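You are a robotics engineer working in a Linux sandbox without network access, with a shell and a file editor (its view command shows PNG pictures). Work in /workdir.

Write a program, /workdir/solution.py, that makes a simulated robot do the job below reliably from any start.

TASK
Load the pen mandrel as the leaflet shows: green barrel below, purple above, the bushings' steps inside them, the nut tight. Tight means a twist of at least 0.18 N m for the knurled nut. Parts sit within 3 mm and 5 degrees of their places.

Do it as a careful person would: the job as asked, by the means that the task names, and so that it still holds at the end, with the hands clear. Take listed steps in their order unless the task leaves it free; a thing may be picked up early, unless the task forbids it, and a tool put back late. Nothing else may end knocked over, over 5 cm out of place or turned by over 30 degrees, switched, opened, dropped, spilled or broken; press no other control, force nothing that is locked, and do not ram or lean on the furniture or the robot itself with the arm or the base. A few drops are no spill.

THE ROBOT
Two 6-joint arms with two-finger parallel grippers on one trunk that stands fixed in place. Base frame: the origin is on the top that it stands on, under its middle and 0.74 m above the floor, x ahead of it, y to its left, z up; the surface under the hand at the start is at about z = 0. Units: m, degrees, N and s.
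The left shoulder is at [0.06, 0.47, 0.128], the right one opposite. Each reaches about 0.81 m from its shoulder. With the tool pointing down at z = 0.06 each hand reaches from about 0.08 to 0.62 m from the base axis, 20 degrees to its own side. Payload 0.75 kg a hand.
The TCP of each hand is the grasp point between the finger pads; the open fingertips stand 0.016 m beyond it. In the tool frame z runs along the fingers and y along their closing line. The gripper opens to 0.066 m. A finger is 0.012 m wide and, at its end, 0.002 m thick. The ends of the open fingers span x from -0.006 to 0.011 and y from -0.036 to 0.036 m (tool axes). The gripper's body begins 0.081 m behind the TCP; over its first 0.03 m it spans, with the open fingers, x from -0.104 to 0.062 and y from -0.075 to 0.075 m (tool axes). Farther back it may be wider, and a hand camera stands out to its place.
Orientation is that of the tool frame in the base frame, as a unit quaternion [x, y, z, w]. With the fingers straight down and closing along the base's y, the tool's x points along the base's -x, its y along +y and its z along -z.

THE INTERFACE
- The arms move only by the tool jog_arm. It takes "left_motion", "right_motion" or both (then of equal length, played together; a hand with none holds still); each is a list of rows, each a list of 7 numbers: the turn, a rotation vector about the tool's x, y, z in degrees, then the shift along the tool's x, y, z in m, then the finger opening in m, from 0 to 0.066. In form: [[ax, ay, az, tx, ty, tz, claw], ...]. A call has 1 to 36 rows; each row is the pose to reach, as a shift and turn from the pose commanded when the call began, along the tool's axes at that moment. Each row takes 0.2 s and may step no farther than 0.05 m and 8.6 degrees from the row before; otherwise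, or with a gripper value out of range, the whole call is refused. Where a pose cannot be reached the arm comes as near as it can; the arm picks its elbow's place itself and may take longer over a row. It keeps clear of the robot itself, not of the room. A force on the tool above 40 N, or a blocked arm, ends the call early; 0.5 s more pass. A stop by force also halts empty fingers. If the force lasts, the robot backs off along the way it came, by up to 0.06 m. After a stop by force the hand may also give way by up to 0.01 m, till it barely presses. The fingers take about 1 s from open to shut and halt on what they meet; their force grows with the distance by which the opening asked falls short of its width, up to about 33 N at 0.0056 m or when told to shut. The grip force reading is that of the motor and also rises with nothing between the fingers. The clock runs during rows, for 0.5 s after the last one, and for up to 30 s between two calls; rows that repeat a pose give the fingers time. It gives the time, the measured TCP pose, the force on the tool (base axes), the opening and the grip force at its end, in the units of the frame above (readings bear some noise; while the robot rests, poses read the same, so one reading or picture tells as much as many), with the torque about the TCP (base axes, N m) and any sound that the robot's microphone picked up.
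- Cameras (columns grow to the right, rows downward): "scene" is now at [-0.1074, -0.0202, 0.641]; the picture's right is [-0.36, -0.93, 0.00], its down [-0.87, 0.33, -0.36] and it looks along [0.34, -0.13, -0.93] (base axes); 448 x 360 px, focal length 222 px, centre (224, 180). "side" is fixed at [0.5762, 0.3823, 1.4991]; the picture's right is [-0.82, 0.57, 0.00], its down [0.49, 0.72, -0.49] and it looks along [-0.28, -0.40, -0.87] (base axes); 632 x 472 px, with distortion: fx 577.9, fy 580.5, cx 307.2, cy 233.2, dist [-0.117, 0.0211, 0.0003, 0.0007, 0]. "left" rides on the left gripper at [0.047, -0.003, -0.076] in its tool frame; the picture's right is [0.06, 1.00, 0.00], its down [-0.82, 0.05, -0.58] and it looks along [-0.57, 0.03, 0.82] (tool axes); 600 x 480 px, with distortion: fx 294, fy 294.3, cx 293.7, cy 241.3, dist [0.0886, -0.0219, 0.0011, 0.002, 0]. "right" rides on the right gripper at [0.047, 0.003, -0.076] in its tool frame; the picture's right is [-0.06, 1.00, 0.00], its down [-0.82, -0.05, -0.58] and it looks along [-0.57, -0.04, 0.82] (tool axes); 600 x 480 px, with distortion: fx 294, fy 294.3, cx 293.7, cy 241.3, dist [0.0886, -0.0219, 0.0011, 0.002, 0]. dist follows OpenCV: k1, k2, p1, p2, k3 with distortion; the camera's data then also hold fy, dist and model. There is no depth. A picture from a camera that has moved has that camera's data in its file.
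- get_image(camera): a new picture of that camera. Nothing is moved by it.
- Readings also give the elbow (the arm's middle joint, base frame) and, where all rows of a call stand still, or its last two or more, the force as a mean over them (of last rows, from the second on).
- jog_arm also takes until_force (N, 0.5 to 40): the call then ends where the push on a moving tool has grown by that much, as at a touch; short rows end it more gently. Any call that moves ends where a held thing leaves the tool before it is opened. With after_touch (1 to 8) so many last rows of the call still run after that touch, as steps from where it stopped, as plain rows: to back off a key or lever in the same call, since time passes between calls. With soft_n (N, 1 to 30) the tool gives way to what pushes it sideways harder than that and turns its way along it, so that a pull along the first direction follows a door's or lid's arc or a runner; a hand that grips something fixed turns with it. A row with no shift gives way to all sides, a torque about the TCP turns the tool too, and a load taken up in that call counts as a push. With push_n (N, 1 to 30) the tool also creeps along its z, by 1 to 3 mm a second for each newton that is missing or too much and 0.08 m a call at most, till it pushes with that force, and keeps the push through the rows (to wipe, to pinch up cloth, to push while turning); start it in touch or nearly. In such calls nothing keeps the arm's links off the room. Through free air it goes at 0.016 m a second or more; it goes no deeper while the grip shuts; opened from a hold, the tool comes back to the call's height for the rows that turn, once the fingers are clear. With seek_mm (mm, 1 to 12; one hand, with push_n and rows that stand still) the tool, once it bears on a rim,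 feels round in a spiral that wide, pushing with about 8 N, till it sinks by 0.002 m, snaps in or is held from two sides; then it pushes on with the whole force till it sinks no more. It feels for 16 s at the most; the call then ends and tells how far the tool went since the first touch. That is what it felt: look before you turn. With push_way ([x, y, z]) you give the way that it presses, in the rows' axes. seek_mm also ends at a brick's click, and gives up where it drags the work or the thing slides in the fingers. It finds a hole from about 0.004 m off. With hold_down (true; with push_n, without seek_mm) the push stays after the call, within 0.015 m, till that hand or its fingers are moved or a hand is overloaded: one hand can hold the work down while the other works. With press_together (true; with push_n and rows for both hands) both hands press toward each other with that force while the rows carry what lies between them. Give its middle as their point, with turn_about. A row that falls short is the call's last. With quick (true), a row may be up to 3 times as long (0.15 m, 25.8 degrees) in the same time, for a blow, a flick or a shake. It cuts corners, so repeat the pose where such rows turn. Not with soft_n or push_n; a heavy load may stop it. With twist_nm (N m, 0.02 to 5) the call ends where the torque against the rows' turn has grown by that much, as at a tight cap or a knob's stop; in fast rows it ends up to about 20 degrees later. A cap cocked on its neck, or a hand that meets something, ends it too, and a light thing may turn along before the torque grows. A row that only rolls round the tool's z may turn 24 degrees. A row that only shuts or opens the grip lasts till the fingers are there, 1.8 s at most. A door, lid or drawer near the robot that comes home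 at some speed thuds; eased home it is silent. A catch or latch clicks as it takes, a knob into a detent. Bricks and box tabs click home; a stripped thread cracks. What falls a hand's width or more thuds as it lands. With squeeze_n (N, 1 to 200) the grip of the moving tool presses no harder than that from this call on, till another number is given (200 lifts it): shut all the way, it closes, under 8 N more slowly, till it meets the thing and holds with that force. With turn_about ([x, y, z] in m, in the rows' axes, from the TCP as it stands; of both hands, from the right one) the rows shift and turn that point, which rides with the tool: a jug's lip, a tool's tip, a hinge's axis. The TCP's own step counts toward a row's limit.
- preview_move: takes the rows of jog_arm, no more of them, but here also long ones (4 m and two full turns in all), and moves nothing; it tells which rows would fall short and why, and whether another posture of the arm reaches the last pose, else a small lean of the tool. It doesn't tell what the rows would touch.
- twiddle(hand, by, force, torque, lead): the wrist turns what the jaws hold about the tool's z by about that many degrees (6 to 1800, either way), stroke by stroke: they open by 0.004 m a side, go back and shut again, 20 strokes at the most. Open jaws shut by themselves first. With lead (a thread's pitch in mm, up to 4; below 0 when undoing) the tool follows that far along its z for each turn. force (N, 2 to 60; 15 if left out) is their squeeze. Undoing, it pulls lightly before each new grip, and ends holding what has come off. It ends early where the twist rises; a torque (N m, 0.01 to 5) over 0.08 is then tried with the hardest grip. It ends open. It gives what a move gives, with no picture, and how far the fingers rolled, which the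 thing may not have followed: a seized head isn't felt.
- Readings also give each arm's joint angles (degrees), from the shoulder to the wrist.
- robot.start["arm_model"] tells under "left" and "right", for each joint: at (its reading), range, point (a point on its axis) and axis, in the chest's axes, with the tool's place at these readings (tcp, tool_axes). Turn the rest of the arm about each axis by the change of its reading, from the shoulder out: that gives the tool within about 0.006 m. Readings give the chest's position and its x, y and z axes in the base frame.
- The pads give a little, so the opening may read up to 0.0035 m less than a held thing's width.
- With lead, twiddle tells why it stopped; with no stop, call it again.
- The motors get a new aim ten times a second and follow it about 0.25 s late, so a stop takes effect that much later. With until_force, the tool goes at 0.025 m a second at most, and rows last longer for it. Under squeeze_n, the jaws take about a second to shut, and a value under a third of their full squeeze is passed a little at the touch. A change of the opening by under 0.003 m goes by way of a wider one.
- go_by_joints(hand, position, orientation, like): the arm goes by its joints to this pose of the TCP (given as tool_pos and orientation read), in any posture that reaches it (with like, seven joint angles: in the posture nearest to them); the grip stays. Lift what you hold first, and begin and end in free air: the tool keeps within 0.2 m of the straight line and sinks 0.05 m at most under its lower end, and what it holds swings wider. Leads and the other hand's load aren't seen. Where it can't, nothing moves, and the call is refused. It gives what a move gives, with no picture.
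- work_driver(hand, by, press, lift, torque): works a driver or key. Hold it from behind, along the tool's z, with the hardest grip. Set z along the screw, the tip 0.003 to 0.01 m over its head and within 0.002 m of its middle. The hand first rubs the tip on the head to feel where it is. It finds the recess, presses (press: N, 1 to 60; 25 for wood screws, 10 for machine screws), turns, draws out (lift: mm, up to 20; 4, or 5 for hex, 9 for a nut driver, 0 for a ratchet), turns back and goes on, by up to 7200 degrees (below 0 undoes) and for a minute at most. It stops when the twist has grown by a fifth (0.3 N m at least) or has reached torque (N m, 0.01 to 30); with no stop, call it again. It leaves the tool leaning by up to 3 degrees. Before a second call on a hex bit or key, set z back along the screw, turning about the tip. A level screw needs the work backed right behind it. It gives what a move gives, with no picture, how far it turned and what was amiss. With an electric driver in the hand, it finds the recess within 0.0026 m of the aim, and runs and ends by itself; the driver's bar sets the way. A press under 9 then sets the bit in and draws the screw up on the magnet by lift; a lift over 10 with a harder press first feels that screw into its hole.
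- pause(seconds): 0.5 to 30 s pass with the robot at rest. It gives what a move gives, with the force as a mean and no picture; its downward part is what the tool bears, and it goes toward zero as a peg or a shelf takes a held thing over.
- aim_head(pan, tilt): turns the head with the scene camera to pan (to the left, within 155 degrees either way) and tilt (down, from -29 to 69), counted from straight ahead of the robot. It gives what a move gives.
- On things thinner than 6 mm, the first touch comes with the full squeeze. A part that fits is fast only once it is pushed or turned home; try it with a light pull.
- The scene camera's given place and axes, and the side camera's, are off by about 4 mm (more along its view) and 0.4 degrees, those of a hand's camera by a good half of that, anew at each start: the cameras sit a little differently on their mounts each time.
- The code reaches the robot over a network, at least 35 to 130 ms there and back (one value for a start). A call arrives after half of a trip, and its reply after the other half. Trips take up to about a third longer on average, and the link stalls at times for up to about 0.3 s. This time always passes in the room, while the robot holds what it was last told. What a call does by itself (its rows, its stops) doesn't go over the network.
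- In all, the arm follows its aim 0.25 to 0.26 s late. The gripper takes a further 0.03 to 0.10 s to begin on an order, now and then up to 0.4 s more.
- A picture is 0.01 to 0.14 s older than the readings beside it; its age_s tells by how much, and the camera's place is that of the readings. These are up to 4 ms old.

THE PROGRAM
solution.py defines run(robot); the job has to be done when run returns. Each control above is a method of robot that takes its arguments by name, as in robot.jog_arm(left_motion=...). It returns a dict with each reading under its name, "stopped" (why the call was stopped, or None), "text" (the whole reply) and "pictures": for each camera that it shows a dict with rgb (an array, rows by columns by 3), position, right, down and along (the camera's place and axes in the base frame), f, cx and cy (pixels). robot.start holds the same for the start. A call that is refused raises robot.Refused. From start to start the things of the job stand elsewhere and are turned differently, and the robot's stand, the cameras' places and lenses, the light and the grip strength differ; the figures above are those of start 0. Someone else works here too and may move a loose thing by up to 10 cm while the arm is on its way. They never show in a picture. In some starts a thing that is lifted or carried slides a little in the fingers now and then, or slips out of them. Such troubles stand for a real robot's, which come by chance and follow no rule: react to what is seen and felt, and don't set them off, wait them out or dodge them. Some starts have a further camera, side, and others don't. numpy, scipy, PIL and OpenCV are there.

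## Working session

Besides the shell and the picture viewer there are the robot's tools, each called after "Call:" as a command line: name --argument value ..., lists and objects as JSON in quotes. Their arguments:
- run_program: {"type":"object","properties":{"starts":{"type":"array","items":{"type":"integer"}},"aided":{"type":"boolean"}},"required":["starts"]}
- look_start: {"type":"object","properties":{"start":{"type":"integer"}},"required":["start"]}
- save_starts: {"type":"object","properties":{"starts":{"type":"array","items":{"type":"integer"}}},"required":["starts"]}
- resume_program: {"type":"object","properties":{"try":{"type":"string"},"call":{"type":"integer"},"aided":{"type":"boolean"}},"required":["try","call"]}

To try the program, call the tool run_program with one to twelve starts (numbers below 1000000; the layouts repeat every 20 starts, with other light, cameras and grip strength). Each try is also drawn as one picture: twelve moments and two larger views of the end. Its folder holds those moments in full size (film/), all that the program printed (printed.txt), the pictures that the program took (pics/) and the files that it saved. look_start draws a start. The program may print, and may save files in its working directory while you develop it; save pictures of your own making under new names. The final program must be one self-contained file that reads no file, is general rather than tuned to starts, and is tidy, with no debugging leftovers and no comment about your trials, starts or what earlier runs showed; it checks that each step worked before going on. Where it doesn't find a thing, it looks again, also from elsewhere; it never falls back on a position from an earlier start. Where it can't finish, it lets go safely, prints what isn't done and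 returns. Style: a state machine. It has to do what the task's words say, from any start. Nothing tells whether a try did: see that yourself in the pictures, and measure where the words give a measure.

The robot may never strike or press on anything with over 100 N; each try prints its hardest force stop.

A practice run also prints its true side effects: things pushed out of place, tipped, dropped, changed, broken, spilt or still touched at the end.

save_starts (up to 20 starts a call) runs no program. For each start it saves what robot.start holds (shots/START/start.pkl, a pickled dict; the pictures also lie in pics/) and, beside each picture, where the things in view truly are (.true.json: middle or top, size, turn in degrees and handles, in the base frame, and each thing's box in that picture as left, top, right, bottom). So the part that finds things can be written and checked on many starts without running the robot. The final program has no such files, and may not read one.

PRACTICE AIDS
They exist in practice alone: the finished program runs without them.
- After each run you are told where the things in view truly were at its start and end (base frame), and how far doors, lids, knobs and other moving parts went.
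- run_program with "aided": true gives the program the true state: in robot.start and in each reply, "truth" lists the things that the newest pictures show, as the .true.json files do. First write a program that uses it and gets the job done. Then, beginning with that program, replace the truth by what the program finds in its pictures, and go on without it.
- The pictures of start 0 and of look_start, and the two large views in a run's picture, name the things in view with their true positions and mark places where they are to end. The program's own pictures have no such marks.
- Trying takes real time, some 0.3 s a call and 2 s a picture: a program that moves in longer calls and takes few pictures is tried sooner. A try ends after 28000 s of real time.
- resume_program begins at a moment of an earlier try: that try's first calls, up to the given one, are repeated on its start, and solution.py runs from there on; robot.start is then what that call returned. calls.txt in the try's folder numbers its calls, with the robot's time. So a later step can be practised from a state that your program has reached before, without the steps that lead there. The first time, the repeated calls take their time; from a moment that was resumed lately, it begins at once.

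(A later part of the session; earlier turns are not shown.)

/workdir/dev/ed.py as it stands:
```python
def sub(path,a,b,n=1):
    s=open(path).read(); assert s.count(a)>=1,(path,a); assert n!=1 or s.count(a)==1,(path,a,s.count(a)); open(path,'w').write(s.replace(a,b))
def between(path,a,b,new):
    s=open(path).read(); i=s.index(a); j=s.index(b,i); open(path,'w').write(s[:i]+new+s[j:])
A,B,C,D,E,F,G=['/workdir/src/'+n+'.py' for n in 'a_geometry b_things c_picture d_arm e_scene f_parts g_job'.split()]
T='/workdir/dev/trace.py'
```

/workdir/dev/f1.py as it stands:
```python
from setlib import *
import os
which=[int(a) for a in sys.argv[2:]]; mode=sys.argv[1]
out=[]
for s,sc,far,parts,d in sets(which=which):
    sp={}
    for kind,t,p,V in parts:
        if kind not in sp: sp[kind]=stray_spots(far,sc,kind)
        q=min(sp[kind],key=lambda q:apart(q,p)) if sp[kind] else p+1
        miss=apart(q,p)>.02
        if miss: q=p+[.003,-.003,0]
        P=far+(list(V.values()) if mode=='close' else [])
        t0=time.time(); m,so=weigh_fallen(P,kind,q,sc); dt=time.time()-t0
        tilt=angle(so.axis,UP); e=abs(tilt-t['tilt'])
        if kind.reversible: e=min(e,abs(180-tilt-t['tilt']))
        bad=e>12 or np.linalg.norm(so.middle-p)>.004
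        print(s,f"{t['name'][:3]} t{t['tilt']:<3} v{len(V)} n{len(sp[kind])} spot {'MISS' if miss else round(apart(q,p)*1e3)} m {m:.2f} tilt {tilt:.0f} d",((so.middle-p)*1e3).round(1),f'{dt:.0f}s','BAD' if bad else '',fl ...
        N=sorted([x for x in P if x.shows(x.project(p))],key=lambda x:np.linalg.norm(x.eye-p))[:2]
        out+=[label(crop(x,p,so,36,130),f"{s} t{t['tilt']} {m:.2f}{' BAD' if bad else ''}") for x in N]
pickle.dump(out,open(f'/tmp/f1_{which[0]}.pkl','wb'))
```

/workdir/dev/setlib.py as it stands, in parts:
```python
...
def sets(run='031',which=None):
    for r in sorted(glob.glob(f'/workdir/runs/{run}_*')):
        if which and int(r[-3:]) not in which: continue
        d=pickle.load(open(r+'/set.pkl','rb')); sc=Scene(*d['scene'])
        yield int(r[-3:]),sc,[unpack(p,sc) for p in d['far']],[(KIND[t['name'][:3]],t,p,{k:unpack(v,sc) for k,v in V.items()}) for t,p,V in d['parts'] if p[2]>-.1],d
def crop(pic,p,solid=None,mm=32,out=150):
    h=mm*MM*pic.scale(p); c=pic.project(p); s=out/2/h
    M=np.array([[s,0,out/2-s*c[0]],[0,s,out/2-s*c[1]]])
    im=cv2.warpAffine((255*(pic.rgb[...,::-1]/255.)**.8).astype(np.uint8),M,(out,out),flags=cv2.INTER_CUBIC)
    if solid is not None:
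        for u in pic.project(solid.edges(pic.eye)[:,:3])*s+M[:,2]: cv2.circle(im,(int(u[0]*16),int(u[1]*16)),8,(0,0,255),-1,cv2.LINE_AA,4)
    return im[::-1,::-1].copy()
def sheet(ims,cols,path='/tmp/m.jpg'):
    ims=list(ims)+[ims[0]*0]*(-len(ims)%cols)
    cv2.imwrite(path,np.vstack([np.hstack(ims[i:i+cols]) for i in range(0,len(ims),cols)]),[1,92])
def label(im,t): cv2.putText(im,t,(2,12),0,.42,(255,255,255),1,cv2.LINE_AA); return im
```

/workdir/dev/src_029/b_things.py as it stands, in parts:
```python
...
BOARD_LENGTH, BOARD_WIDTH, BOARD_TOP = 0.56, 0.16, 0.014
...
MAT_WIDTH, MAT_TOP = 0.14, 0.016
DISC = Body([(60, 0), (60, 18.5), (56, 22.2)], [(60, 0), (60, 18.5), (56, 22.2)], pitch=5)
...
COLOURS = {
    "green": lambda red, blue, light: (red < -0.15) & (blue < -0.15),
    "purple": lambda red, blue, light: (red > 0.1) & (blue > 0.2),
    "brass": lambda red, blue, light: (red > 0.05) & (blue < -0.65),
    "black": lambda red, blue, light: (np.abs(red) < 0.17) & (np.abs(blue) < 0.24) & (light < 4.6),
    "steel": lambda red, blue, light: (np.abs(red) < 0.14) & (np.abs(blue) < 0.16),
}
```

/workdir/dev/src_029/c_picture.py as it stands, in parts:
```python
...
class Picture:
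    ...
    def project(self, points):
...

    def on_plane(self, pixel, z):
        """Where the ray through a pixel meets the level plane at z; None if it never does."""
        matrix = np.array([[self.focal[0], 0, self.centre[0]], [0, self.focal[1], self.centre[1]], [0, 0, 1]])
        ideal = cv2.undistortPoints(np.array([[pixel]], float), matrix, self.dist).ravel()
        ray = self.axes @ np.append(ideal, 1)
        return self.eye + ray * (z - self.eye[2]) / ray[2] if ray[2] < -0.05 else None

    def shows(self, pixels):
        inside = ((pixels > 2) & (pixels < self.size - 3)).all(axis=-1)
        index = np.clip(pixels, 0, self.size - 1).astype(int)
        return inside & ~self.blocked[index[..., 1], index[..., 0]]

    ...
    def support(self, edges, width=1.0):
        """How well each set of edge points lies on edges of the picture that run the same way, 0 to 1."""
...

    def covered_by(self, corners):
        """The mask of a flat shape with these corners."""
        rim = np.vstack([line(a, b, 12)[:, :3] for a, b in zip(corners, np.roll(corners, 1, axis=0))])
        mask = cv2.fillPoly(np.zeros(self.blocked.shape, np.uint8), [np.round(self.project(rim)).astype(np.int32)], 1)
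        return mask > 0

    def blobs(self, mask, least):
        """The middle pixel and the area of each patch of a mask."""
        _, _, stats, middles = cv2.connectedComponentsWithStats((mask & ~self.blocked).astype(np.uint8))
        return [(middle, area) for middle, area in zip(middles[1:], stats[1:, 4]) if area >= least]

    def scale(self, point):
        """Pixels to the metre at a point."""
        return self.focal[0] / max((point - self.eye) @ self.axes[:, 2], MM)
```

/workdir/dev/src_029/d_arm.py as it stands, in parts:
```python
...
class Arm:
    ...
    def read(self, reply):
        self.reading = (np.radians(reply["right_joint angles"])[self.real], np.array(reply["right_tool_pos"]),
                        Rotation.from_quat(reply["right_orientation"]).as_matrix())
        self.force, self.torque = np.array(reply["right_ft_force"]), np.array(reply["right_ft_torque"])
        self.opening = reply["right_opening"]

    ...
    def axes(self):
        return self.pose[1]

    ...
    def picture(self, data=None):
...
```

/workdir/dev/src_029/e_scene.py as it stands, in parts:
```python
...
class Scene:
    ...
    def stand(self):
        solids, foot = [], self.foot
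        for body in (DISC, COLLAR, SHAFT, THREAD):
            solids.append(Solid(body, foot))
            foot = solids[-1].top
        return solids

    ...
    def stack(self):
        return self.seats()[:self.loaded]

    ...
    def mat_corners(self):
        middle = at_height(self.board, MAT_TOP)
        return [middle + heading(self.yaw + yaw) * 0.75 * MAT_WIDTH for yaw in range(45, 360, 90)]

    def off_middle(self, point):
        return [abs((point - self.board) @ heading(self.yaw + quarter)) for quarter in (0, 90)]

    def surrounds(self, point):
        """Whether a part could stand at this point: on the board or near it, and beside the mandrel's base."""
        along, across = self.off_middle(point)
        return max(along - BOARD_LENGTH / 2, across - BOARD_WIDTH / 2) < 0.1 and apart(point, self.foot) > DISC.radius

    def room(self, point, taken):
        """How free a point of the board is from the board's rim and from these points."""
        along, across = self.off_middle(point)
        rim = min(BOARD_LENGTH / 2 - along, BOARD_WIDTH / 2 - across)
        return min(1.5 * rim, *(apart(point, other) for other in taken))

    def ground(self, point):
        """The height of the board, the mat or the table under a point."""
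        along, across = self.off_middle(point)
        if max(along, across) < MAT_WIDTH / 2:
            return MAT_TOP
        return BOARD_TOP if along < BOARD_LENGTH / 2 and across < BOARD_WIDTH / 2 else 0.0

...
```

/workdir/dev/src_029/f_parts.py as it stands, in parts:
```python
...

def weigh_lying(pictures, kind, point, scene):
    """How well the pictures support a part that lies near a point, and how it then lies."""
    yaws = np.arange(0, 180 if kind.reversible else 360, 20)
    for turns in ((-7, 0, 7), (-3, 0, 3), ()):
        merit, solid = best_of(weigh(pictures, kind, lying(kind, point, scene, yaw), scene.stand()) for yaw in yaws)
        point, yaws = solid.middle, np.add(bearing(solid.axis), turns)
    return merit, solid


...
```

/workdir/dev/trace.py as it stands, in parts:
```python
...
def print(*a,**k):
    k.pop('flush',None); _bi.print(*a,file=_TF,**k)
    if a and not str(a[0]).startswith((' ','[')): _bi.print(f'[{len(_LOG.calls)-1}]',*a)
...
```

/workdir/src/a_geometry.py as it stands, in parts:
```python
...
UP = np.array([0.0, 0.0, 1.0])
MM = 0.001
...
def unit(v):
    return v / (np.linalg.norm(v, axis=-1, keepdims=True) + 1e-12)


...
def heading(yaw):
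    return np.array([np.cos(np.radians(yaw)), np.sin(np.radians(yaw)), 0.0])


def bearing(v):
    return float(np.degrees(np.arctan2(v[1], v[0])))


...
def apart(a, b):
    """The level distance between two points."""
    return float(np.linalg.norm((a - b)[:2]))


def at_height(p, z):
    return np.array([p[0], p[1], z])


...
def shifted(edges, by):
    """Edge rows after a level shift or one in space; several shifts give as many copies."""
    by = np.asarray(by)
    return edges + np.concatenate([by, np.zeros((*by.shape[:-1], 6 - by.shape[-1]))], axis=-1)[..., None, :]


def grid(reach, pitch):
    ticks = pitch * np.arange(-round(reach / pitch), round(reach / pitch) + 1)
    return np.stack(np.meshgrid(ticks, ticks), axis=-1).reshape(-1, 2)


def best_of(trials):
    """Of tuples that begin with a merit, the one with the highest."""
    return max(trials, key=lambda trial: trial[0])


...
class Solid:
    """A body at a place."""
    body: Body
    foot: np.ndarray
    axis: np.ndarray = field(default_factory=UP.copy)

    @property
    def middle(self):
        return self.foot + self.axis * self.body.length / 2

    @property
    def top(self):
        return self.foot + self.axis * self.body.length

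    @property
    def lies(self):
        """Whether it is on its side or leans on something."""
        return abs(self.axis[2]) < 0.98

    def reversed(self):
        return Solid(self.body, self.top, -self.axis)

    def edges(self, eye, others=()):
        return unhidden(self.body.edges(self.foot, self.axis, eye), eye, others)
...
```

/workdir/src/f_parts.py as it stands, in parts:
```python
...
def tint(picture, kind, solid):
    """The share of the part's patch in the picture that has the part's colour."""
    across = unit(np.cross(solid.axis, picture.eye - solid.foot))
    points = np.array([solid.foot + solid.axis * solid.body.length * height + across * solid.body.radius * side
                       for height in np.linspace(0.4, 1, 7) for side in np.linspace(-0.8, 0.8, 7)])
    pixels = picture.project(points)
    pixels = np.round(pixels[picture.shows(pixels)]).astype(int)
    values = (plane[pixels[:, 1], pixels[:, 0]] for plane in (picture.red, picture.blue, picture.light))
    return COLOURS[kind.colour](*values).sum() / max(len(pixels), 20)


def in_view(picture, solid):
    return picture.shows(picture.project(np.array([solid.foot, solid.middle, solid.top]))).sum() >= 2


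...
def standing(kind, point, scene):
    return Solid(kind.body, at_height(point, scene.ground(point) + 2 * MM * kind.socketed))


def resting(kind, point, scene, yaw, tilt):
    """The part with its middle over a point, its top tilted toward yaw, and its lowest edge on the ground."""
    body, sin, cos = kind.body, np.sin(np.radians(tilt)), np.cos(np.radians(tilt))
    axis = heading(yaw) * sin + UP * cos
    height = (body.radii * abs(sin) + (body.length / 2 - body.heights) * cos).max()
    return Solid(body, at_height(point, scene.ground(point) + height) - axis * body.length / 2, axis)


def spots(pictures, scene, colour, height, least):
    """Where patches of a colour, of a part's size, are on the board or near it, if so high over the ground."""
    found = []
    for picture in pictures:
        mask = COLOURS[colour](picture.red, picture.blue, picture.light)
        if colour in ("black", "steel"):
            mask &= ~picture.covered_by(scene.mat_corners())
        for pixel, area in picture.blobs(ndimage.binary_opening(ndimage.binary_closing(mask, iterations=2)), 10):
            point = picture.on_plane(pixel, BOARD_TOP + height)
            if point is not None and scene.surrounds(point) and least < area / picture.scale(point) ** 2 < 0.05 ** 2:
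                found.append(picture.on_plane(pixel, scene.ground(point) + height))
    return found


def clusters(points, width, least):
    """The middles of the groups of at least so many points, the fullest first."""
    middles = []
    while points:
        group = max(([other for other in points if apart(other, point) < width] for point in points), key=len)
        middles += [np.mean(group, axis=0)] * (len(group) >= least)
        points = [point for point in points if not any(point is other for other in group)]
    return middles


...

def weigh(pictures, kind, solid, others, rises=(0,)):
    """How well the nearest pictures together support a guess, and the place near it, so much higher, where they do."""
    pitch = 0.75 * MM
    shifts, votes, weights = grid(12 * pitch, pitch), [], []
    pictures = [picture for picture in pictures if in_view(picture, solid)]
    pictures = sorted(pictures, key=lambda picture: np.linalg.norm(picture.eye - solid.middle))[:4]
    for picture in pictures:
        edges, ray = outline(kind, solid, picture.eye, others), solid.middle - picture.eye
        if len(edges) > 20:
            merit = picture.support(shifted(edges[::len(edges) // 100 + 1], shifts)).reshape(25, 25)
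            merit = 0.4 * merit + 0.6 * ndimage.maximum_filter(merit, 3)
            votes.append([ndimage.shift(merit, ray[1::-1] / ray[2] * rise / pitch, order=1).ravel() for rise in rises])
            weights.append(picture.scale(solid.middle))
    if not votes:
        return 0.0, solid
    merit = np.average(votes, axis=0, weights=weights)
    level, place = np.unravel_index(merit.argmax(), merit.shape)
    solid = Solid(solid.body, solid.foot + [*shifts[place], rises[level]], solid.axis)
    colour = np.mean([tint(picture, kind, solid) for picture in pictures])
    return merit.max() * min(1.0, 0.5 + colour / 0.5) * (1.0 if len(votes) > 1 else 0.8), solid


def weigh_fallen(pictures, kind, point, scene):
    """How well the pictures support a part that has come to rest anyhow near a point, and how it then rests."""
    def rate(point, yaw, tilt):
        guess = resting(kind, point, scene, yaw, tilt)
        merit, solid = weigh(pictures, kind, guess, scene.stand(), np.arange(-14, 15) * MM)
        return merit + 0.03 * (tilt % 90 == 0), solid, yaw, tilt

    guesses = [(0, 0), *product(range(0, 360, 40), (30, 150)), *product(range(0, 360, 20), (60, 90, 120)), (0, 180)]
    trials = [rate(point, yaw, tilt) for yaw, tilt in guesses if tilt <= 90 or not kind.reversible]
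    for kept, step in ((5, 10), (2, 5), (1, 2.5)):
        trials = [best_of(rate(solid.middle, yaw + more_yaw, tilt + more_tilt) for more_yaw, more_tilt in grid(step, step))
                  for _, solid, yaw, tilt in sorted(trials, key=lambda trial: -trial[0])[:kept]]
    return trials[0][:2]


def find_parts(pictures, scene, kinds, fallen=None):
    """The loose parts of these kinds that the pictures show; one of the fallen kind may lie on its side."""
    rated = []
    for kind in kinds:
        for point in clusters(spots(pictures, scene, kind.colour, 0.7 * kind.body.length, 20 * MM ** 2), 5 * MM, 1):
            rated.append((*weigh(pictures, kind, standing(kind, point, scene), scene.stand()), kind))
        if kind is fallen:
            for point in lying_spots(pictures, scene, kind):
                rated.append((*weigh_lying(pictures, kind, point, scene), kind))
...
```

```bash
cd /workdir/dev
python - <<'E'
from ed import *
between(C,'    def on_plane(','    def shows(','''    def on_plane(self, pixel, z):
        """Where the ray through a pixel meets the level plane at z, or several such; None if it never does."""
        matrix = np.array([[self.focal[0], 0, self.centre[0]], [0, self.focal[1], self.centre[1]], [0, 0, 1]])
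        ideal = cv2.undistortPoints(np.array([[pixel]], float), matrix, self.dist).ravel()
        ray = self.axes @ np.append(ideal, 1)
        return self.eye + np.multiply.outer(z - self.eye[2], ray / ray[2]) if ray[2] < -0.05 else None

''')
sub(C,'''    def covered_by(self, corners):''','''    def mask(self, colour):
        return COLOURS[colour](self.red, self.blue, self.light)

    def share(self, colour, points):
        """The share of the points in view that have this colour."""
        pixels = self.project(points)
        columns, rows = np.round(pixels[self.shows(pixels)]).astype(int).T
        values = (plane[rows, columns] for plane in (self.red, self.blue, self.light))
        return COLOURS[colour](*values).sum() / max(len(rows), 20)

    def covered_by(self, corners):''')
sub(F,'''    pixels = picture.project(points)
    pixels = np.round(pixels[picture.shows(pixels)]).astype(int)
    values = (plane[pixels[:, 1], pixels[:, 0]] for plane in (picture.red, picture.blue, picture.light))
    return COLOURS[kind.colour](*values).sum() / max(len(pixels), 20)
''','''    return picture.share(kind.colour, points)
''')
E
python - <<'E'
from setlib import *
ims=[]
for s,sc,far,parts,d in sets():
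    p=far[0]; pts=np.array([at_height(sc.board,MAT_TOP)+heading(sc.yaw+y+k)*r for y in range(45,360,90) for r in(.072,.08,.088) for k in(-5,0,5)])
    o=[]
    for p in (far[0],far[3],far[4]):
        u=p.project(pts); c,r=u[p.shows(u)].astype(int).T
        o.append(' '.join('%.2f~%.2f'%(np.median(x[r,c]),np.subtract(*np.percentile(x[r,c],[84,16]))/2) for x in(p.red,p.blue,p.light)))
    print(s,' | '.join(o))
    for kind,t,q,V in parts:
        if (s,t['name'][:3],t['tilt']) in [(208,'end',90),(208,'end',180),(216,'end',0),(210,'knu',180),(217,'knu',180)]:
            P=sorted([x for x in far if x.shows(x.project(q))],key=lambda x:np.linalg.norm(x.eye-q))[:5]
            row=[]
            for x in P:
                row.append(crop(x,q)); keep=x.rgb; x.rgb=np.dstack([x.mask(c)*255 for c in('brass','steel','black')]).astype(np.uint8); row.append(crop(x,q)); x.rgb=keep
            ims+=row+[row[0]*0]*(10-len(row))
sheet(ims,10)
E
```

```text
208 -0.07~0.03 0.01~0.02 4.47~0.14 | -0.08~0.01 0.03~0.01 4.60~0.11 | -0.07~0.06 0.02~0.03 4.51~0.22
209 -0.07~0.01 0.02~0.01 4.47~0.15 | -0.09~0.00 0.02~0.01 4.47~0.11 | -0.08~0.01 0.02~0.01 4.49~0.12
210 -0.08~0.01 0.02~0.01 4.32~0.16 | -0.08~0.00 0.01~0.01 4.75~0.13 | -0.08~0.01 0.02~0.01 4.51~0.14
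211 -0.08~0.01 0.01~0.01 4.40~0.16 | -0.09~0.01 0.02~0.01 4.52~0.11 | -0.08~0.01 0.02~0.01 4.64~0.12
212 -0.08~0.01 0.02~0.01 4.39~0.14 | -0.09~0.01 0.02~0.01 4.44~0.12 | -0.08~0.00 0.02~0.00 4.58~0.10
213 -0.09~0.01 0.02~0.01 4.33~0.16 | -0.09~0.01 0.02~0.01 4.26~0.09 | -0.09~0.01 0.02~0.01 4.43~0.09
214 -0.07~0.01 0.01~0.01 4.54~0.14 | -0.08~0.01 0.02~0.01 4.60~0.11 | -0.08~0.01 0.02~0.00 4.72~0.10
215 -0.07~0.01 0.02~0.01 4.37~0.16 | -0.09~0.01 0.02~0.01 4.45~0.13 | -0.08~0.01 0.02~0.00 4.60~0.14
216 -0.07~0.01 0.02~0.00 4.51~0.15 | -0.09~0.01 0.02~0.00 4.58~0.13 | -0.09~0.01 0.03~0.00 4.66~0.13
217 -0.07~0.01 0.02~0.01 4.43~0.16 | -0.08~0.01 0.02~0.00 4.51~0.14 | -0.08~0.01 0.02~0.01 4.56~0.10
```

View /tmp/m.jpg

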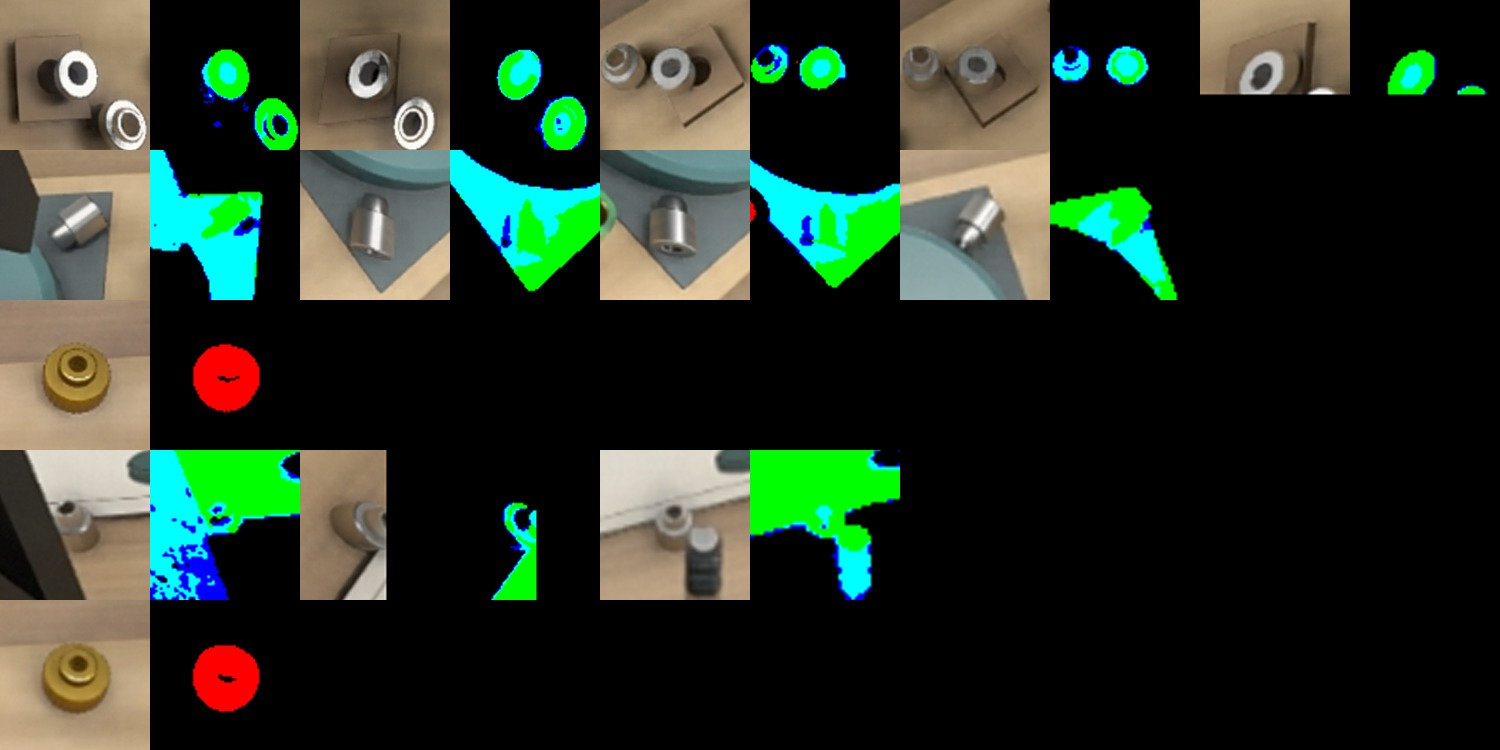

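```bash
cd /workdir/dev && python - <<'E'
from ed import *
# geometry
sub(A,'''    @property
    def lies(self):''','''    @property
    def lowest(self):
        return self.foot[2] + (self.body.heights * self.axis[2] - self.body.radii * np.hypot(*self.axis[:2])).min()

    @property
    def upright(self):
        return self.axis[2] > 0.98

    @property
    def lies(self):''')
sub(B,'''    "steel": lambda red, blue, light: (np.abs(red) < 0.14) & (np.abs(blue) < 0.16),
''','''    "steel": lambda red, blue, light: (np.abs(red) < 0.14) & (np.abs(blue) < 0.16),
    "wood": lambda red, blue, light: (np.abs(red - 0.25) < 0.15) & (np.abs(blue + 0.27) < 0.2),
    "mat": lambda red, blue, light: (red < -0.04) & (np.abs(blue) < 0.15),
''')
# scene
between(E,'    def room(','    def ground(','')
sub(E,'''        """The height of the board, the mat or the table under a point."""
        along, across = self.off_middle(point)
''','''        """The height of the mandrel's base, the mat, the board or the table under a point."""
        along, across = self.off_middle(point)
        if apart(point, self.foot) < DISC.radius:
            return MAT_TOP + DISC.length
''')
# parts
between(F,'def resting(kind','def spots(','''def tilted(kind, middle, yaw, tilt):
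    """The part with its top tilted toward yaw."""
    axis = heading(yaw) * np.sin(np.radians(tilt)) + UP * np.cos(np.radians(tilt))
    return Solid(kind.body, middle - axis * kind.body.length / 2, axis)


def patches(picture, mask):
    return picture.blobs(ndimage.binary_opening(ndimage.binary_closing(mask, iterations=2)), 10)


''')
between(F,'def spots(','def clusters(','''def spots(pictures, scene, kind):
    """Where patches of a part's colour and size are on the board or near it, if they are parts that stand."""
    found, height = [], 0.7 * kind.body.length
    for picture in pictures:
        mask = picture.mask(kind.colour)
        if kind.colour in ("black", "steel"):
            mask &= ~picture.covered_by(scene.mat_corners())
        for pixel, area in patches(picture, mask):
            point = picture.on_plane(pixel, BOARD_TOP + height)
            if point is not None and scene.surrounds(point) and 4.5 * MM < np.sqrt(area) / picture.scale(point) < 0.05:
                found.append(picture.on_plane(pixel, scene.ground(point) + height))
    return found


''')
between(F,'def clusters(','def weigh(','''def clusters(points, width):
    """The middles of the groups of points, the fullest first."""
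    while points:
        group = max(([other for other in points if apart(other, point) < width] for point in points), key=len)
        yield np.mean(group, axis=0)
        points = [point for point in points if not any(point is other for other in group)]


def stray_spots(pictures, kind):
    """The low points where rays through patches of a part's colour meet, the surest first. Print is left out."""
    rays, ring = [], np.array([heading(yaw) for yaw in range(0, 360, 10)]) * kind.body.length
    for picture in pictures:
        for pixel, area in patches(picture, picture.mask(kind.colour) & ~picture.mask("mat")):
            ray = picture.on_plane(pixel, np.arange(8, 60, 2) * MM)
            if ray is not None and 6 * MM < np.sqrt(area) / picture.scale(ray[0]) < 0.05:
                rays += [ray] * (picture.share("steel", ray[0] + ring) < 0.7)
    rays = np.array(rays)
    while len(rays):
        gaps = np.linalg.norm(rays[:, None] - rays, axis=-1)
        votes = np.exp(-(gaps / (6 * MM)) ** 2).sum(axis=1)
        if votes.max() < 1.5:
            break
        best, level = np.unravel_index(votes.argmax(), votes.shape)
        near = gaps[best, :, level] < 10 * MM
        yield rays[near, level].mean(axis=0)
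        rays = rays[~near]


''')
between(F,'def weigh_fallen(','    found = []\n    for merit, solid, kind','''def weigh_fallen(pictures, kind, point, scene):
    """How well the pictures support a part that has come to rest anyhow near a point, and how it then rests."""
    def rate(middle, yaw, tilt):
        merit, solid = weigh(pictures, kind, tilted(kind, middle, yaw, tilt), others, np.arange(-10, 11) * MM)
        afloat = abs(solid.lowest - scene.ground(solid.middle))
        return merit + 0.03 * (tilt % 90 == 0) - 3 * afloat, solid, yaw, tilt

    others = scene.stand() + scene.stack()
    low = at_height(point, scene.ground(point) + kind.body.length / 2)
    guesses = [*product((point, low), [0], (0, 180)), *product([point], range(0, 360, 40), (30, 150)),
               *product([point], range(0, 360, 20), (60, 90, 120))]
    trials = [rate(middle, yaw, tilt) for middle, yaw, tilt in guesses if tilt <= 90 or not kind.reversible]
    for kept, step in ((5, 10), (2, 5), (1, 2.5)):
        trials = [best_of(rate(solid.middle, *angles) for angles in grid(step, step) + [yaw, tilt])
                  for _, solid, yaw, tilt in sorted(trials, key=lambda trial: -trial[0])[:kept]]
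    return trials[0][:2]


def find_parts(pictures, scene, kinds):
    """The parts of these kinds that the pictures show to stand on the board or near it."""
    rated = [(*weigh(pictures, kind, standing(kind, point, scene), scene.stand()), kind)
             for kind in kinds for point in clusters(spots(pictures, scene, kind), 5 * MM)]
''')
sub(F,'rays += [ray] * (picture.share("steel", ray[0] + ring) < 0.7)','''if picture.share("steel", ray[0] + ring) < 0.7:
                    rays.append(ray)''')
sub('f1.py','sp[kind]=stray_spots(far,sc,kind)','sp[kind]=list(stray_spots(far,kind))')
sub('f1.py',"round(apart(q,p)*1e3)}","((q-p)*1e3).round()}")
sub('f1.py',"t0=time.time(); m,so=weigh_fallen(P,kind,q,sc)","t0=time.time(); m0,so=weigh_fallen(far,kind,q,sc); m,so=weigh_fallen(P,kind,so.middle,sc)")
sub('f1.py',"m {m:.2f} tilt","m {m0:.2f} {m:.2f} tilt")
sub('f1.py',"        if kind not in sp:","        if kind.colour!='steel' and t['tilt'] in(0,90) and s%3: continue\n        if kind not in sp:")
E
export OMP_NUM_THREADS=1 OPENBLAS_NUM_THREADS=1; (python f1.py close 208 209 210 211 212 > /tmp/o1 2>&1 & python f1.py close 213 214 215 216 217 > /tmp/o2 2>&1; wait); cat /tmp/o1 /tmp/o2
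```

```text
208 end t180 v4 n10 spot [-0.  0.  8.] m 0.78 0.41 tilt 0 d [-0.1  0.5  7. ] 17s BAD
208 dou t0   v3 n10 spot [1. 1. 4.] m 0.71 0.63 tilt 0 d [0.6 1.5 0. ] 12s 
208 end t90  v0 n10 spot [-0. -1. -2.] m 0.47 0.47 tilt 122 d [-5.7 -9.   3. ] 15s BAD
209 dou t0   v6 n12 spot [-2.  2.  8.] m 0.55 0.42 tilt 0 d [-3.1  2.5  5. ] 13s BAD
209 end t90  v1 n12 spot [0. 1. 6.] m 0.44 0.38 tilt 90 d [-2.1  6.  -3. ] 15s BAD
209 end t90  v4 n12 spot [ 1. -2.  0.] m 0.44 0.49 tilt 90 d [-2.4  0.6 -2. ] 15s 
209 knu t12  v1 n2 spot [ 1. -2.  2.] m 0.82 0.73 tilt 13 d [ 0.1 -0.   0. ] 10s 
210 pur t90  v4 n1 spot [-1.  1.  0.] m 0.72 0.68 tilt 90 d [-0.4  1.7  1. ] 14s 
210 end t90  v3 n9 spot [ 0. -0.  4.] m 0.50 0.48 tilt 90 d [-0.6  1.9  1. ] 17s 
210 dou t90  v4 n9 spot [1. 2. 2.] m 0.41 0.55 tilt 90 d [-0.9  1.6  0. ] 10s 
210 bla t0   v1 n11 spot [-0.  1.  6.] m 0.78 0.78 tilt 0 d [-0.8  0.6 -0. ] 16s 
210 end t90  v4 n9 spot [-1. -0.  2.] m 0.57 0.61 tilt 90 d [0.  0.6 0. ] 15s 
210 bla t0   v3 n11 spot [-1.  0.  8.] m 0.77 0.83 tilt 0 d [-0.1  0.2  0. ] 20s 
210 gre t90  v1 n1 spot [-1. -1.  4.] m 0.65 0.65 tilt 90 d [ 0.9 -0.4  0. ] 15s 
210 knu t180 v5 n2 spot MISS m 0.62 0.71 tilt 180 d [0. 0. 0.] 12s 
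211 dou t90  v6 n10 spot [ 1. -1.  4.] m 0.44 0.52 tilt 90 d [0.5 0.8 0. ] 13s 
211 end t0   v2 n10 spot [ 1.  0. -1.] m 0.73 0.65 tilt 0 d [ 0.5  0.2 -0.5] 15s 
211 end t90  v6 n10 spot [ 1. -1. -2.] m 0.52 0.49 tilt 90 d [ 0.7 -0.8 -1. ] 13s 
211 knu t180 v3 n5 spot [  6.  -1. -15.] m 0.80 0.71 tilt 180 d [ 0.9 -1.6  0. ] 17s 
212 dou t90  v2 n7 spot [-0.  2.  0.] m 0.46 0.44 tilt 43 d [ 2.7 -6.   4. ] 12s BAD
212 end t90  v3 n7 spot [1. 1. 4.] m 0.48 0.50 tilt 90 d [0.5 0.7 0. ] 16s 
212 end t8   v3 n7 spot [1. 1. 1.] m 0.73 0.50 tilt 0 d [ 0.7 -0.2 -0.5] 15s 
213 dou t90  v4 n8 spot [0. 1. 2.] m 0.43 0.53 tilt 90 d [ 0.3  1.4 -1. ] 15s 
213 bla t180 v2 n17 spot [ 0. -1.  6.] m 0.71 0.71 tilt 0 d [ 0.4 -0.   0. ] 16s 
213 pur t90  v1 n1 spot [-1.  2.  2.] m 0.66 0.64 tilt 90 d [-0.1  0.1 -1. ] 13s 
213 end t90  v4 n8 spot [1. 0. 4.] m 0.46 0.56 tilt 90 d [0.4 1.1 0. ] 13s 
213 bla t90  v4 n17 spot [ 1. -0. -1.] m 0.73 0.70 tilt 90 d [ 0.6 -1.   0. ] 15s 
213 gre t90  v2 n1 spot [ 1. -0.  0.] m 0.69 0.66 tilt 90 d [ 0.3 -1.   0. ] 13s 
213 end t90  v5 n8 spot [ 2. -2.  0.] m 0.58 0.55 tilt 90 d [ 0.6 -1.   0. ] 13s 
213 knu t0   v2 n4 spot [-3.  2.  9.] m 0.81 0.75 tilt 0 d [ 0.5 -0.9  1. ] 17s 
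214 dou t90  v6 n7 spot [ 7. -5. 14.] m 0.44 0.53 tilt 90 d [0.3 1.4 0. ] 12s 
214 end t0   v3 n7 spot [ 0.  1. -1.] m 0.71 0.64 tilt 0 d [ 0.5  1.  -0.5] 13s 
214 end t0   v1 n7 spot [-0. -1.  1.] m 0.74 0.73 tilt 0 d [-0.5 -0.5 -0.5] 15s 
214 knu t46  v4 n5 spot [-2. -2. -1.] m 0.74 0.66 tilt 48 d [ 0.5 -0.2  0. ] 18s 
215 dou t0   v6 n12 spot [1. 1. 0.] m 0.65 0.59 tilt 0 d [0.6 0.6 0. ] 15s 
215 end t90  v1 n12 spot [-1.  0.  2.] m 0.51 0.48 tilt 90 d [-0.2  0.3 -1. ] 18s 
215 end t0   v2 n12 spot [ 0. -0.  1.] m 0.63 0.52 tilt 0 d [ 0.8 -0.  -0.5] 15s 
216 end t90  v4 n9 spot [1. 0. 4.] m 0.47 0.45 tilt 90 d [0.  1.6 0. ] 15s 
216 dou t0   v4 n9 spot [1. 1. 4.] m 0.71 0.56 tilt 0 d [0.  1.3 1. ] 13s 
216 pur t90  v2 n1 spot [-0. -0.  2.] m 0.66 0.65 tilt 90 d [0.3 0.7 0. ] 14s 
216 bla t0   v3 n12 spot [0. 1. 6.] m 0.75 0.75 tilt 0 d [0.3 1.5 0. ] 18s 
216 end t0   v0 n9 spot MISS m 0.59 0.59 tilt 0 d [ 0.  0. -1.] 11s 
216 gre t90  v2 n1 spot [ 2. -0.  0.] m 0.72 0.68 tilt 90 d [ 1.2 -0.   0. ] 14s 
216 bla t90  v1 n12 spot [-0. -0.  3.] m 0.72 0.73 tilt 90 d [-0.4 -0.5 -1. ] 17s 
216 knu t0   v2 n5 spot [ 0. -2.  1.] m 0.80 0.36 tilt 0 d [ 0.1 -0.6  0. ] 17s 
217 end t90  v2 n13 spot [0. 1. 2.] m 0.44 0.46 tilt 90 d [-0.3  0.6  0. ] 16s 
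217 dou t90  v3 n13 spot [0. 0. 0.] m 0.45 0.48 tilt 90 d [-0.7  0.5  0. ] 15s 
217 end t90  v3 n13 spot [-2. -0.  4.] m 0.57 0.52 tilt 90 d [-0.1  0.3  0. ] 16s 
217 knu t180 v3 n2 spot MISS m 0.59 0.69 tilt 180 d [ 0.  -0.8  0. ] 11s 
```

```bash
cd /workdir/dev && cat > f3.py <<'E'
from setlib import *
ims=[]
for s,sc,far,parts,d in sets(which=[208,209,212]):
    for i,(kind,t,p,V) in enumerate(parts):
        if (s,i) not in [(208,0),(208,4),(209,0),(209,2),(212,0)]: continue
        q=min(stray_spots(far,kind),key=lambda q:apart(q,p))
        m,so=weigh_fallen(far,kind,q,sc)
        m2,s2=best_of(weigh(far,kind,tilted(kind,p,y,t['tilt']),sc.stand()) for y in range(0,360,10))
        print(s,i,m,m2,(s2.middle-p)*1e3,bearing(s2.axis))
        P=sorted([x for x in far+list(V.values()) if in_view(x,so)],key=lambda x:np.linalg.norm(x.eye-p))[:7]
        row=[label(crop(x,p,so,28,200),str([k for k in V if V[k] is x])) for x in P]; ims+=row+[row[0]*0]*(7-len(row))
sheet(ims,7)
E
python f3.py
```

```text
208 0 0.7806949992786334 0.7759695221735435 [0. 0. 0.] 0.0
208 4 0.4720929504156744 0.4178885000739748 [-3. -3.  0.] 119.99999999999999
209 0 0.5500134031846461 0.5126541927830828 [-1.5  3.  -0. ] 0.0
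209 2 0.4425557059879114 0.446514564486981 [-3.75  3.75  0.  ] 10.0
212 0 0.45616043655634203 0.34934856670945497 [ 1.5  -2.25  0.  ] -170.0
```

View /tmp/m.jpg

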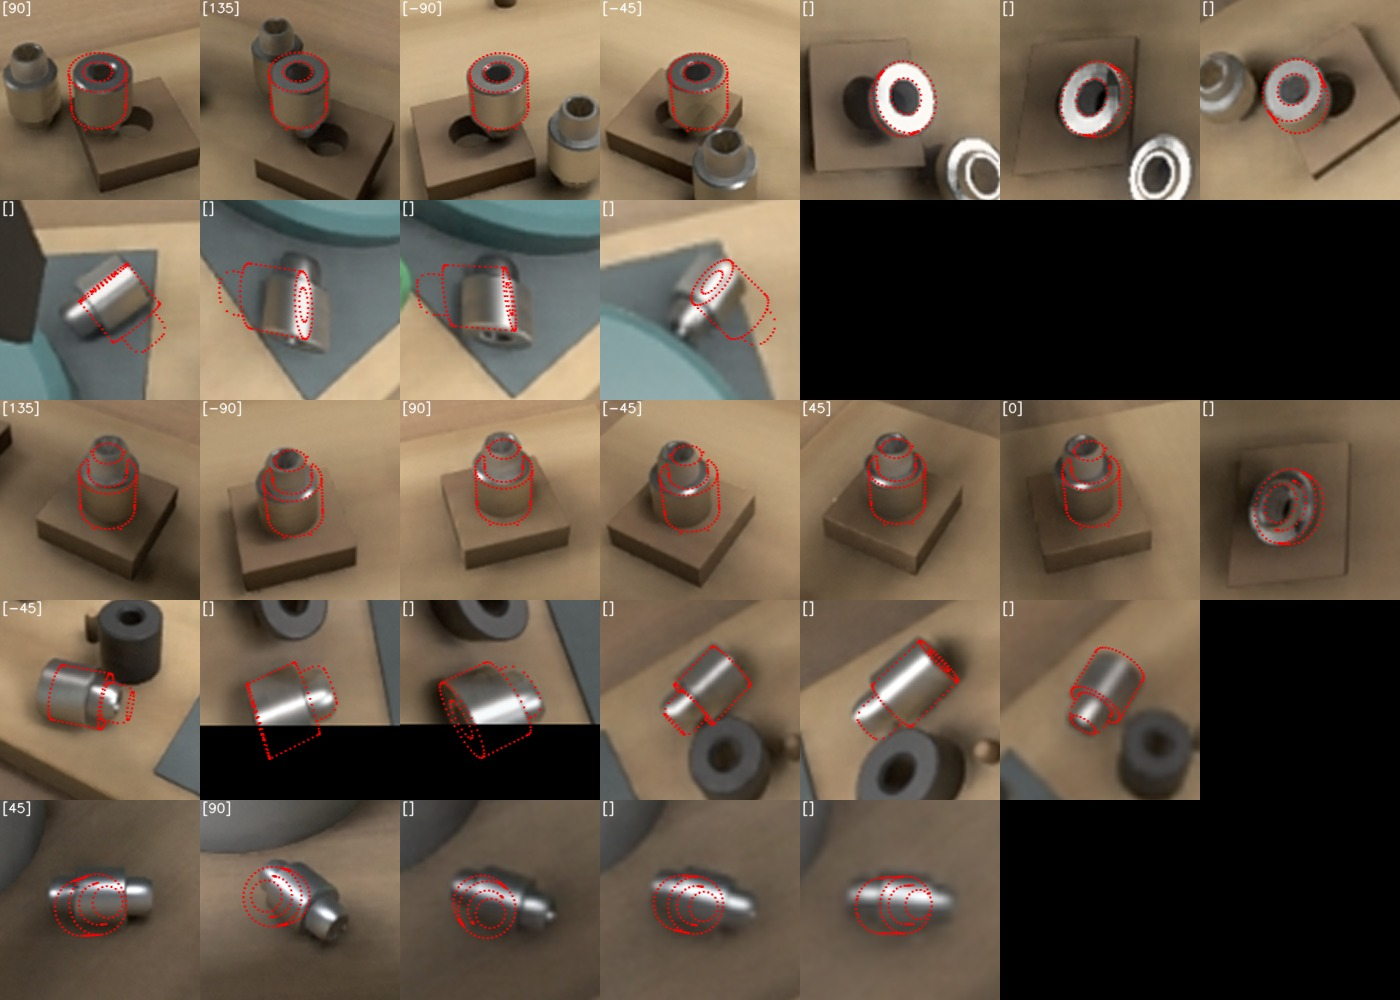

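```bash
cd /workdir/dev && python - <<'E'
from ed import *
old=open('/workdir/dev/src_029/f_parts.py').read()
weigh=old[old.index('def weigh(pictures'):old.index('def weigh_lying')]
s=open(F).read()
stray=s[s.index('def stray_spots('):s.index('def weigh(')]
tilt=s[s.index('def tilted('):s.index('def patches(')]
between(F,'def stray_spots(','def find_parts(',weigh)
sub(F,tilt,'')
open(F,'a').write('''

# ---------------------------------------------------------------- a part that has fallen

'''+stray+tilt+'''def view_of(picture, kind, solid, others):
    """How well a guess fits the edges and fills the colour that a picture shows near it, and the ray where it does."""
    ray = unit(solid.middle - picture.eye)
    side = unit(np.cross(ray, picture.axes[:, 1]))
    plane, circle = np.array([side, np.cross(ray, side)]), np.array([heading(yaw)[:2] for yaw in range(0, 360, 15)])
    edges, shifts = solid.edges(picture.eye, others), grid(8 * MM, 0.75 * MM) @ plane
    if len(edges) < 20:
        return 0.0, ray
    extent = ((edges[:, :3] - solid.middle) @ (circle @ plane).T).max(axis=0)
    hull = circle @ plane * (extent / np.maximum(circle @ circle.T, 0.01)).min(axis=1)[:, None]
    inside, outside = (picture.share(kind.colour, solid.middle + hull + margin * unit(hull) + shifts[:, None])
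                       for margin in (-2.5 * MM, 1.5 * MM))
    merit = picture.support(shifted(edges[::len(edges) // 100 + 1], shifts)) * (0.8 + 0.4 * inside - 0.7 * outside)
    return merit.max(), unit(solid.middle + shifts[merit.argmax()] - picture.eye)


def weigh_fallen(pictures, kind, point, scene):
    """How well the nearest pictures support a part that has come to rest anyhow at a point, and how it then rests."""
    pictures = [picture for picture in pictures
                if picture.shows(picture.project(point + np.vstack([np.eye(3), -np.eye(3)]) * 0.01)).all()]
    pictures = sorted(pictures, key=lambda picture: np.linalg.norm(picture.eye - point))[:5]
    if len(pictures) < 2:
        return 0.0, standing(kind, point, scene)

    def rate(middle, yaw, tilt):
        solid = tilted(kind, middle, yaw, tilt)
        merits, rays = zip(*(view_of(picture, kind, solid, scene.stand() + scene.stack()) for picture in pictures))
        rows = [np.eye(3) - np.outer(ray, ray) for ray in rays] + [0.3 * np.outer(UP, UP)]
        places = [picture.eye for picture in pictures] + [middle + (scene.ground(middle) - solid.lowest) * UP]
        middle = np.linalg.solve(sum(rows), sum(row @ place for row, place in zip(rows, places)))
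        return np.mean(merits) + 0.03 * (tilt % 90 == 0), middle, yaw, tilt

    guesses = [(0, 0), (0, 180), *product(range(0, 360, 40), (30, 150)), *product(range(0, 360, 20), (60, 90, 120))]
    trials = [rate(point, yaw, tilt) for yaw, tilt in guesses if tilt <= 90 or not kind.reversible]
    for kept, step in ((5, 10), (2, 5), (1, 2.5)):
        trials = [best_of(rate(middle, *angles) for angles in grid(step, step) + [yaw, tilt])
                  for _, middle, yaw, tilt in sorted(trials, key=lambda trial: -trial[0])[:kept]]
    return trials[0][0], tilted(kind, *trials[0][1:])
''')
between(C,'    def mask(self','    def covered_by','''    def mask(self, colour, where=...):
        return COLOURS[colour](self.red[where], self.blue[where], self.light[where])

    def share(self, colour, points):
        """For each set of points, the share of those in view that have this colour and not the mat's."""
        pixels = self.project(points)
        where = tuple(np.moveaxis(np.clip(np.round(pixels), 0, self.size - 1).astype(int), -1, 0)[::-1])
        shown = self.shows(pixels)
        coloured = self.mask(colour, where) & ~self.mask("mat", where) & shown
        return coloured.sum(axis=-1) / np.maximum(shown.sum(axis=-1), 20)

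''')
E
export OMP_NUM_THREADS=1 OPENBLAS_NUM_THREADS=1; (python f1.py close 208 209 210 211 212 > /tmp/o1 2>&1 & python f1.py close 213 214 215 216 217 > /tmp/o2 2>&1; wait); cat /tmp/o1 /tmp/o2 | sed 's/spot \[[^]]*\]//'
```

```text
208 end t180 v4 n11  m 0.84 0.70 tilt 180 d [ 0.   0.5 -1.2] 17s 
208 dou t0   v3 n12  m 0.69 0.62 tilt 0 d [0.3 1.2 0.5] 14s 
208 end t90  v0 n11  m 0.45 0.43 tilt 25 d [ 0.9 -6.1  1.9] 14s BAD
209 dou t0   v6 n14  m 0.58 0.49 tilt 0 d [-2.7  2.7  3.6] 12s BAD
209 end t90  v1 n13  m 0.43 0.44 tilt 90 d [-1.2  1.5  1.6] 13s 
209 end t90  v4 n13  m 0.57 0.60 tilt 90 d [ 0.4  0.4 -0.2] 17s 
209 knu t12  v1 n2  m 0.96 0.92 tilt 15 d [ 0.8 -1.   0.9] 9s 
210 pur t90  v4 n1  m 0.84 0.79 tilt 90 d [-0.6  1.4  0.7] 14s 
210 end t90  v3 n9  m 0.50 0.50 tilt 90 d [-0.2  1.5  0.8] 15s 
210 dou t90  v4 n10  m 0.42 0.53 tilt 90 d [-1.1  1.5  0.4] 11s 
210 bla t0   v1 n13  m 0.76 0.77 tilt 0 d [-0.4  0.5  0.1] 17s 
210 end t90  v4 n9  m 0.56 0.62 tilt 90 d [-0.2  0.2 -0.1] 17s 
210 bla t0   v3 n13  m 0.84 0.88 tilt 0 d [-0.6  0.4  0. ] 20s 
210 gre t90  v1 n1  m 0.72 0.74 tilt 90 d [ 1.6 -0.8  0.2] 13s 
210 knu t180 v5 n2 spot MISS m 0.00 0.84 tilt 180 d [0.2 0.3 0.1] 11s 
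211 dou t90  v6 n14  m 0.49 0.56 tilt 90 d [ 0.6  0.4 -0.6] 13s 
211 end t0   v2 n13  m 0.77 0.71 tilt 0 d [0.7 0.2 0.1] 20s 
211 end t90  v6 n13  m 0.53 0.52 tilt 90 d [ 0.8 -0.6 -0.6] 16s 
211 knu t180 v3 n5  m 0.00 0.84 tilt 180 d [ 1.2 -1.8 -0.4] 9s 
212 dou t90  v2 n16  m 0.41 0.40 tilt 40 d [6.  0.7 4.5] 17s BAD
212 end t90  v3 n15  m 0.51 0.51 tilt 90 d [0.4 1.  0.3] 20s 
212 end t8   v3 n15  m 0.77 0.55 tilt 15 d [1.1 2.1 2.7] 20s 
213 dou t90  v4 n15  m 0.42 0.55 tilt 90 d [ 0.7  1.2 -0.7] 14s 
213 bla t180 v2 n24  m 0.71 0.72 tilt 0 d [ 0.6 -0.1 -0.5] 18s 
213 pur t90  v1 n1  m 0.79 0.78 tilt 90 d [-0.   0.2  0.3] 15s 
213 end t90  v4 n14  m 0.49 0.58 tilt 90 d [ 0.2  0.8 -0. ] 14s 
213 bla t90  v4 n24  m 0.87 0.80 tilt 90 d [ 0.4 -0.8  0.4] 19s 
213 gre t90  v2 n1  m 0.78 0.77 tilt 90 d [-0.2 -1.3  0.5] 14s 
213 end t90  v5 n14  m 0.66 0.61 tilt 90 d [ 1.  -0.6 -0. ] 12s 
213 knu t0   v2 n4  m 0.91 0.86 tilt 0 d [ 0.2 -1.1 -0. ] 14s 
214 dou t90  v6 n9  m 0.53 0.53 tilt 90 d [ 0.1  1.8 -0.5] 10s 
214 end t0   v3 n8  m 0.76 0.64 tilt 0 d [ 0.4  1.2 -0.2] 15s 
214 end t0   v1 n8  m 0.84 0.80 tilt 0 d [-0.7 -0.1 -0.8] 17s 
214 knu t46  v4 n5  m 0.86 0.77 tilt 48 d [ 0.1 -0.1 -0.2] 18s 
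215 dou t0   v6 n13  m 0.59 0.55 tilt 0 d [0.7 0.6 0.3] 18s 
215 end t90  v1 n12  m 0.52 0.53 tilt 90 d [-0.   0.2 -0.8] 18s 
215 end t0   v2 n12  m 0.64 0.55 tilt 0 d [ 0.8  0.1 -0.9] 15s 
216 end t90  v4 n10  m 0.46 0.44 tilt 90 d [ 0.4  1.7 -0.2] 19s 
216 dou t0   v4 n10  m 0.56 0.51 tilt 0 d [0.  1.3 1.1] 13s 
216 pur t90  v2 n1  m 0.78 0.74 tilt 90 d [-0.2  0.2  0.2] 22s 
216 bla t0   v3 n13  m 0.77 0.75 tilt 0 d [0.2 1.3 0.1] 22s 
216 end t0   v0 n10 spot MISS m 0.00 0.00 tilt 0 d [ 3.  -3.  -0.5] 0s BAD
216 gre t90  v2 n1  m 0.81 0.79 tilt 90 d [ 0.8 -0.2  0.1] 15s 
216 bla t90  v1 n13  m 0.85 0.85 tilt 90 d [-0.3 -0.3 -0.3] 22s 
216 knu t0   v2 n5  m 0.87 0.53 tilt 0 d [ 2.6 -1.8  8. ] 25s BAD
217 end t90  v2 n13  m 0.48 0.49 tilt 90 d [-0.8  0.6  0.1] 21s 
217 dou t90  v3 n14  m 0.46 0.49 tilt 90 d [0.1 1.1 0. ] 19s 
217 end t90  v3 n13  m 0.62 0.57 tilt 90 d [-0.5  0.2 -0.2] 21s 
217 knu t180 v3 n2 spot MISS m 0.00 0.83 tilt 180 d [-0.2 -0.7  0.3] 9s 
```

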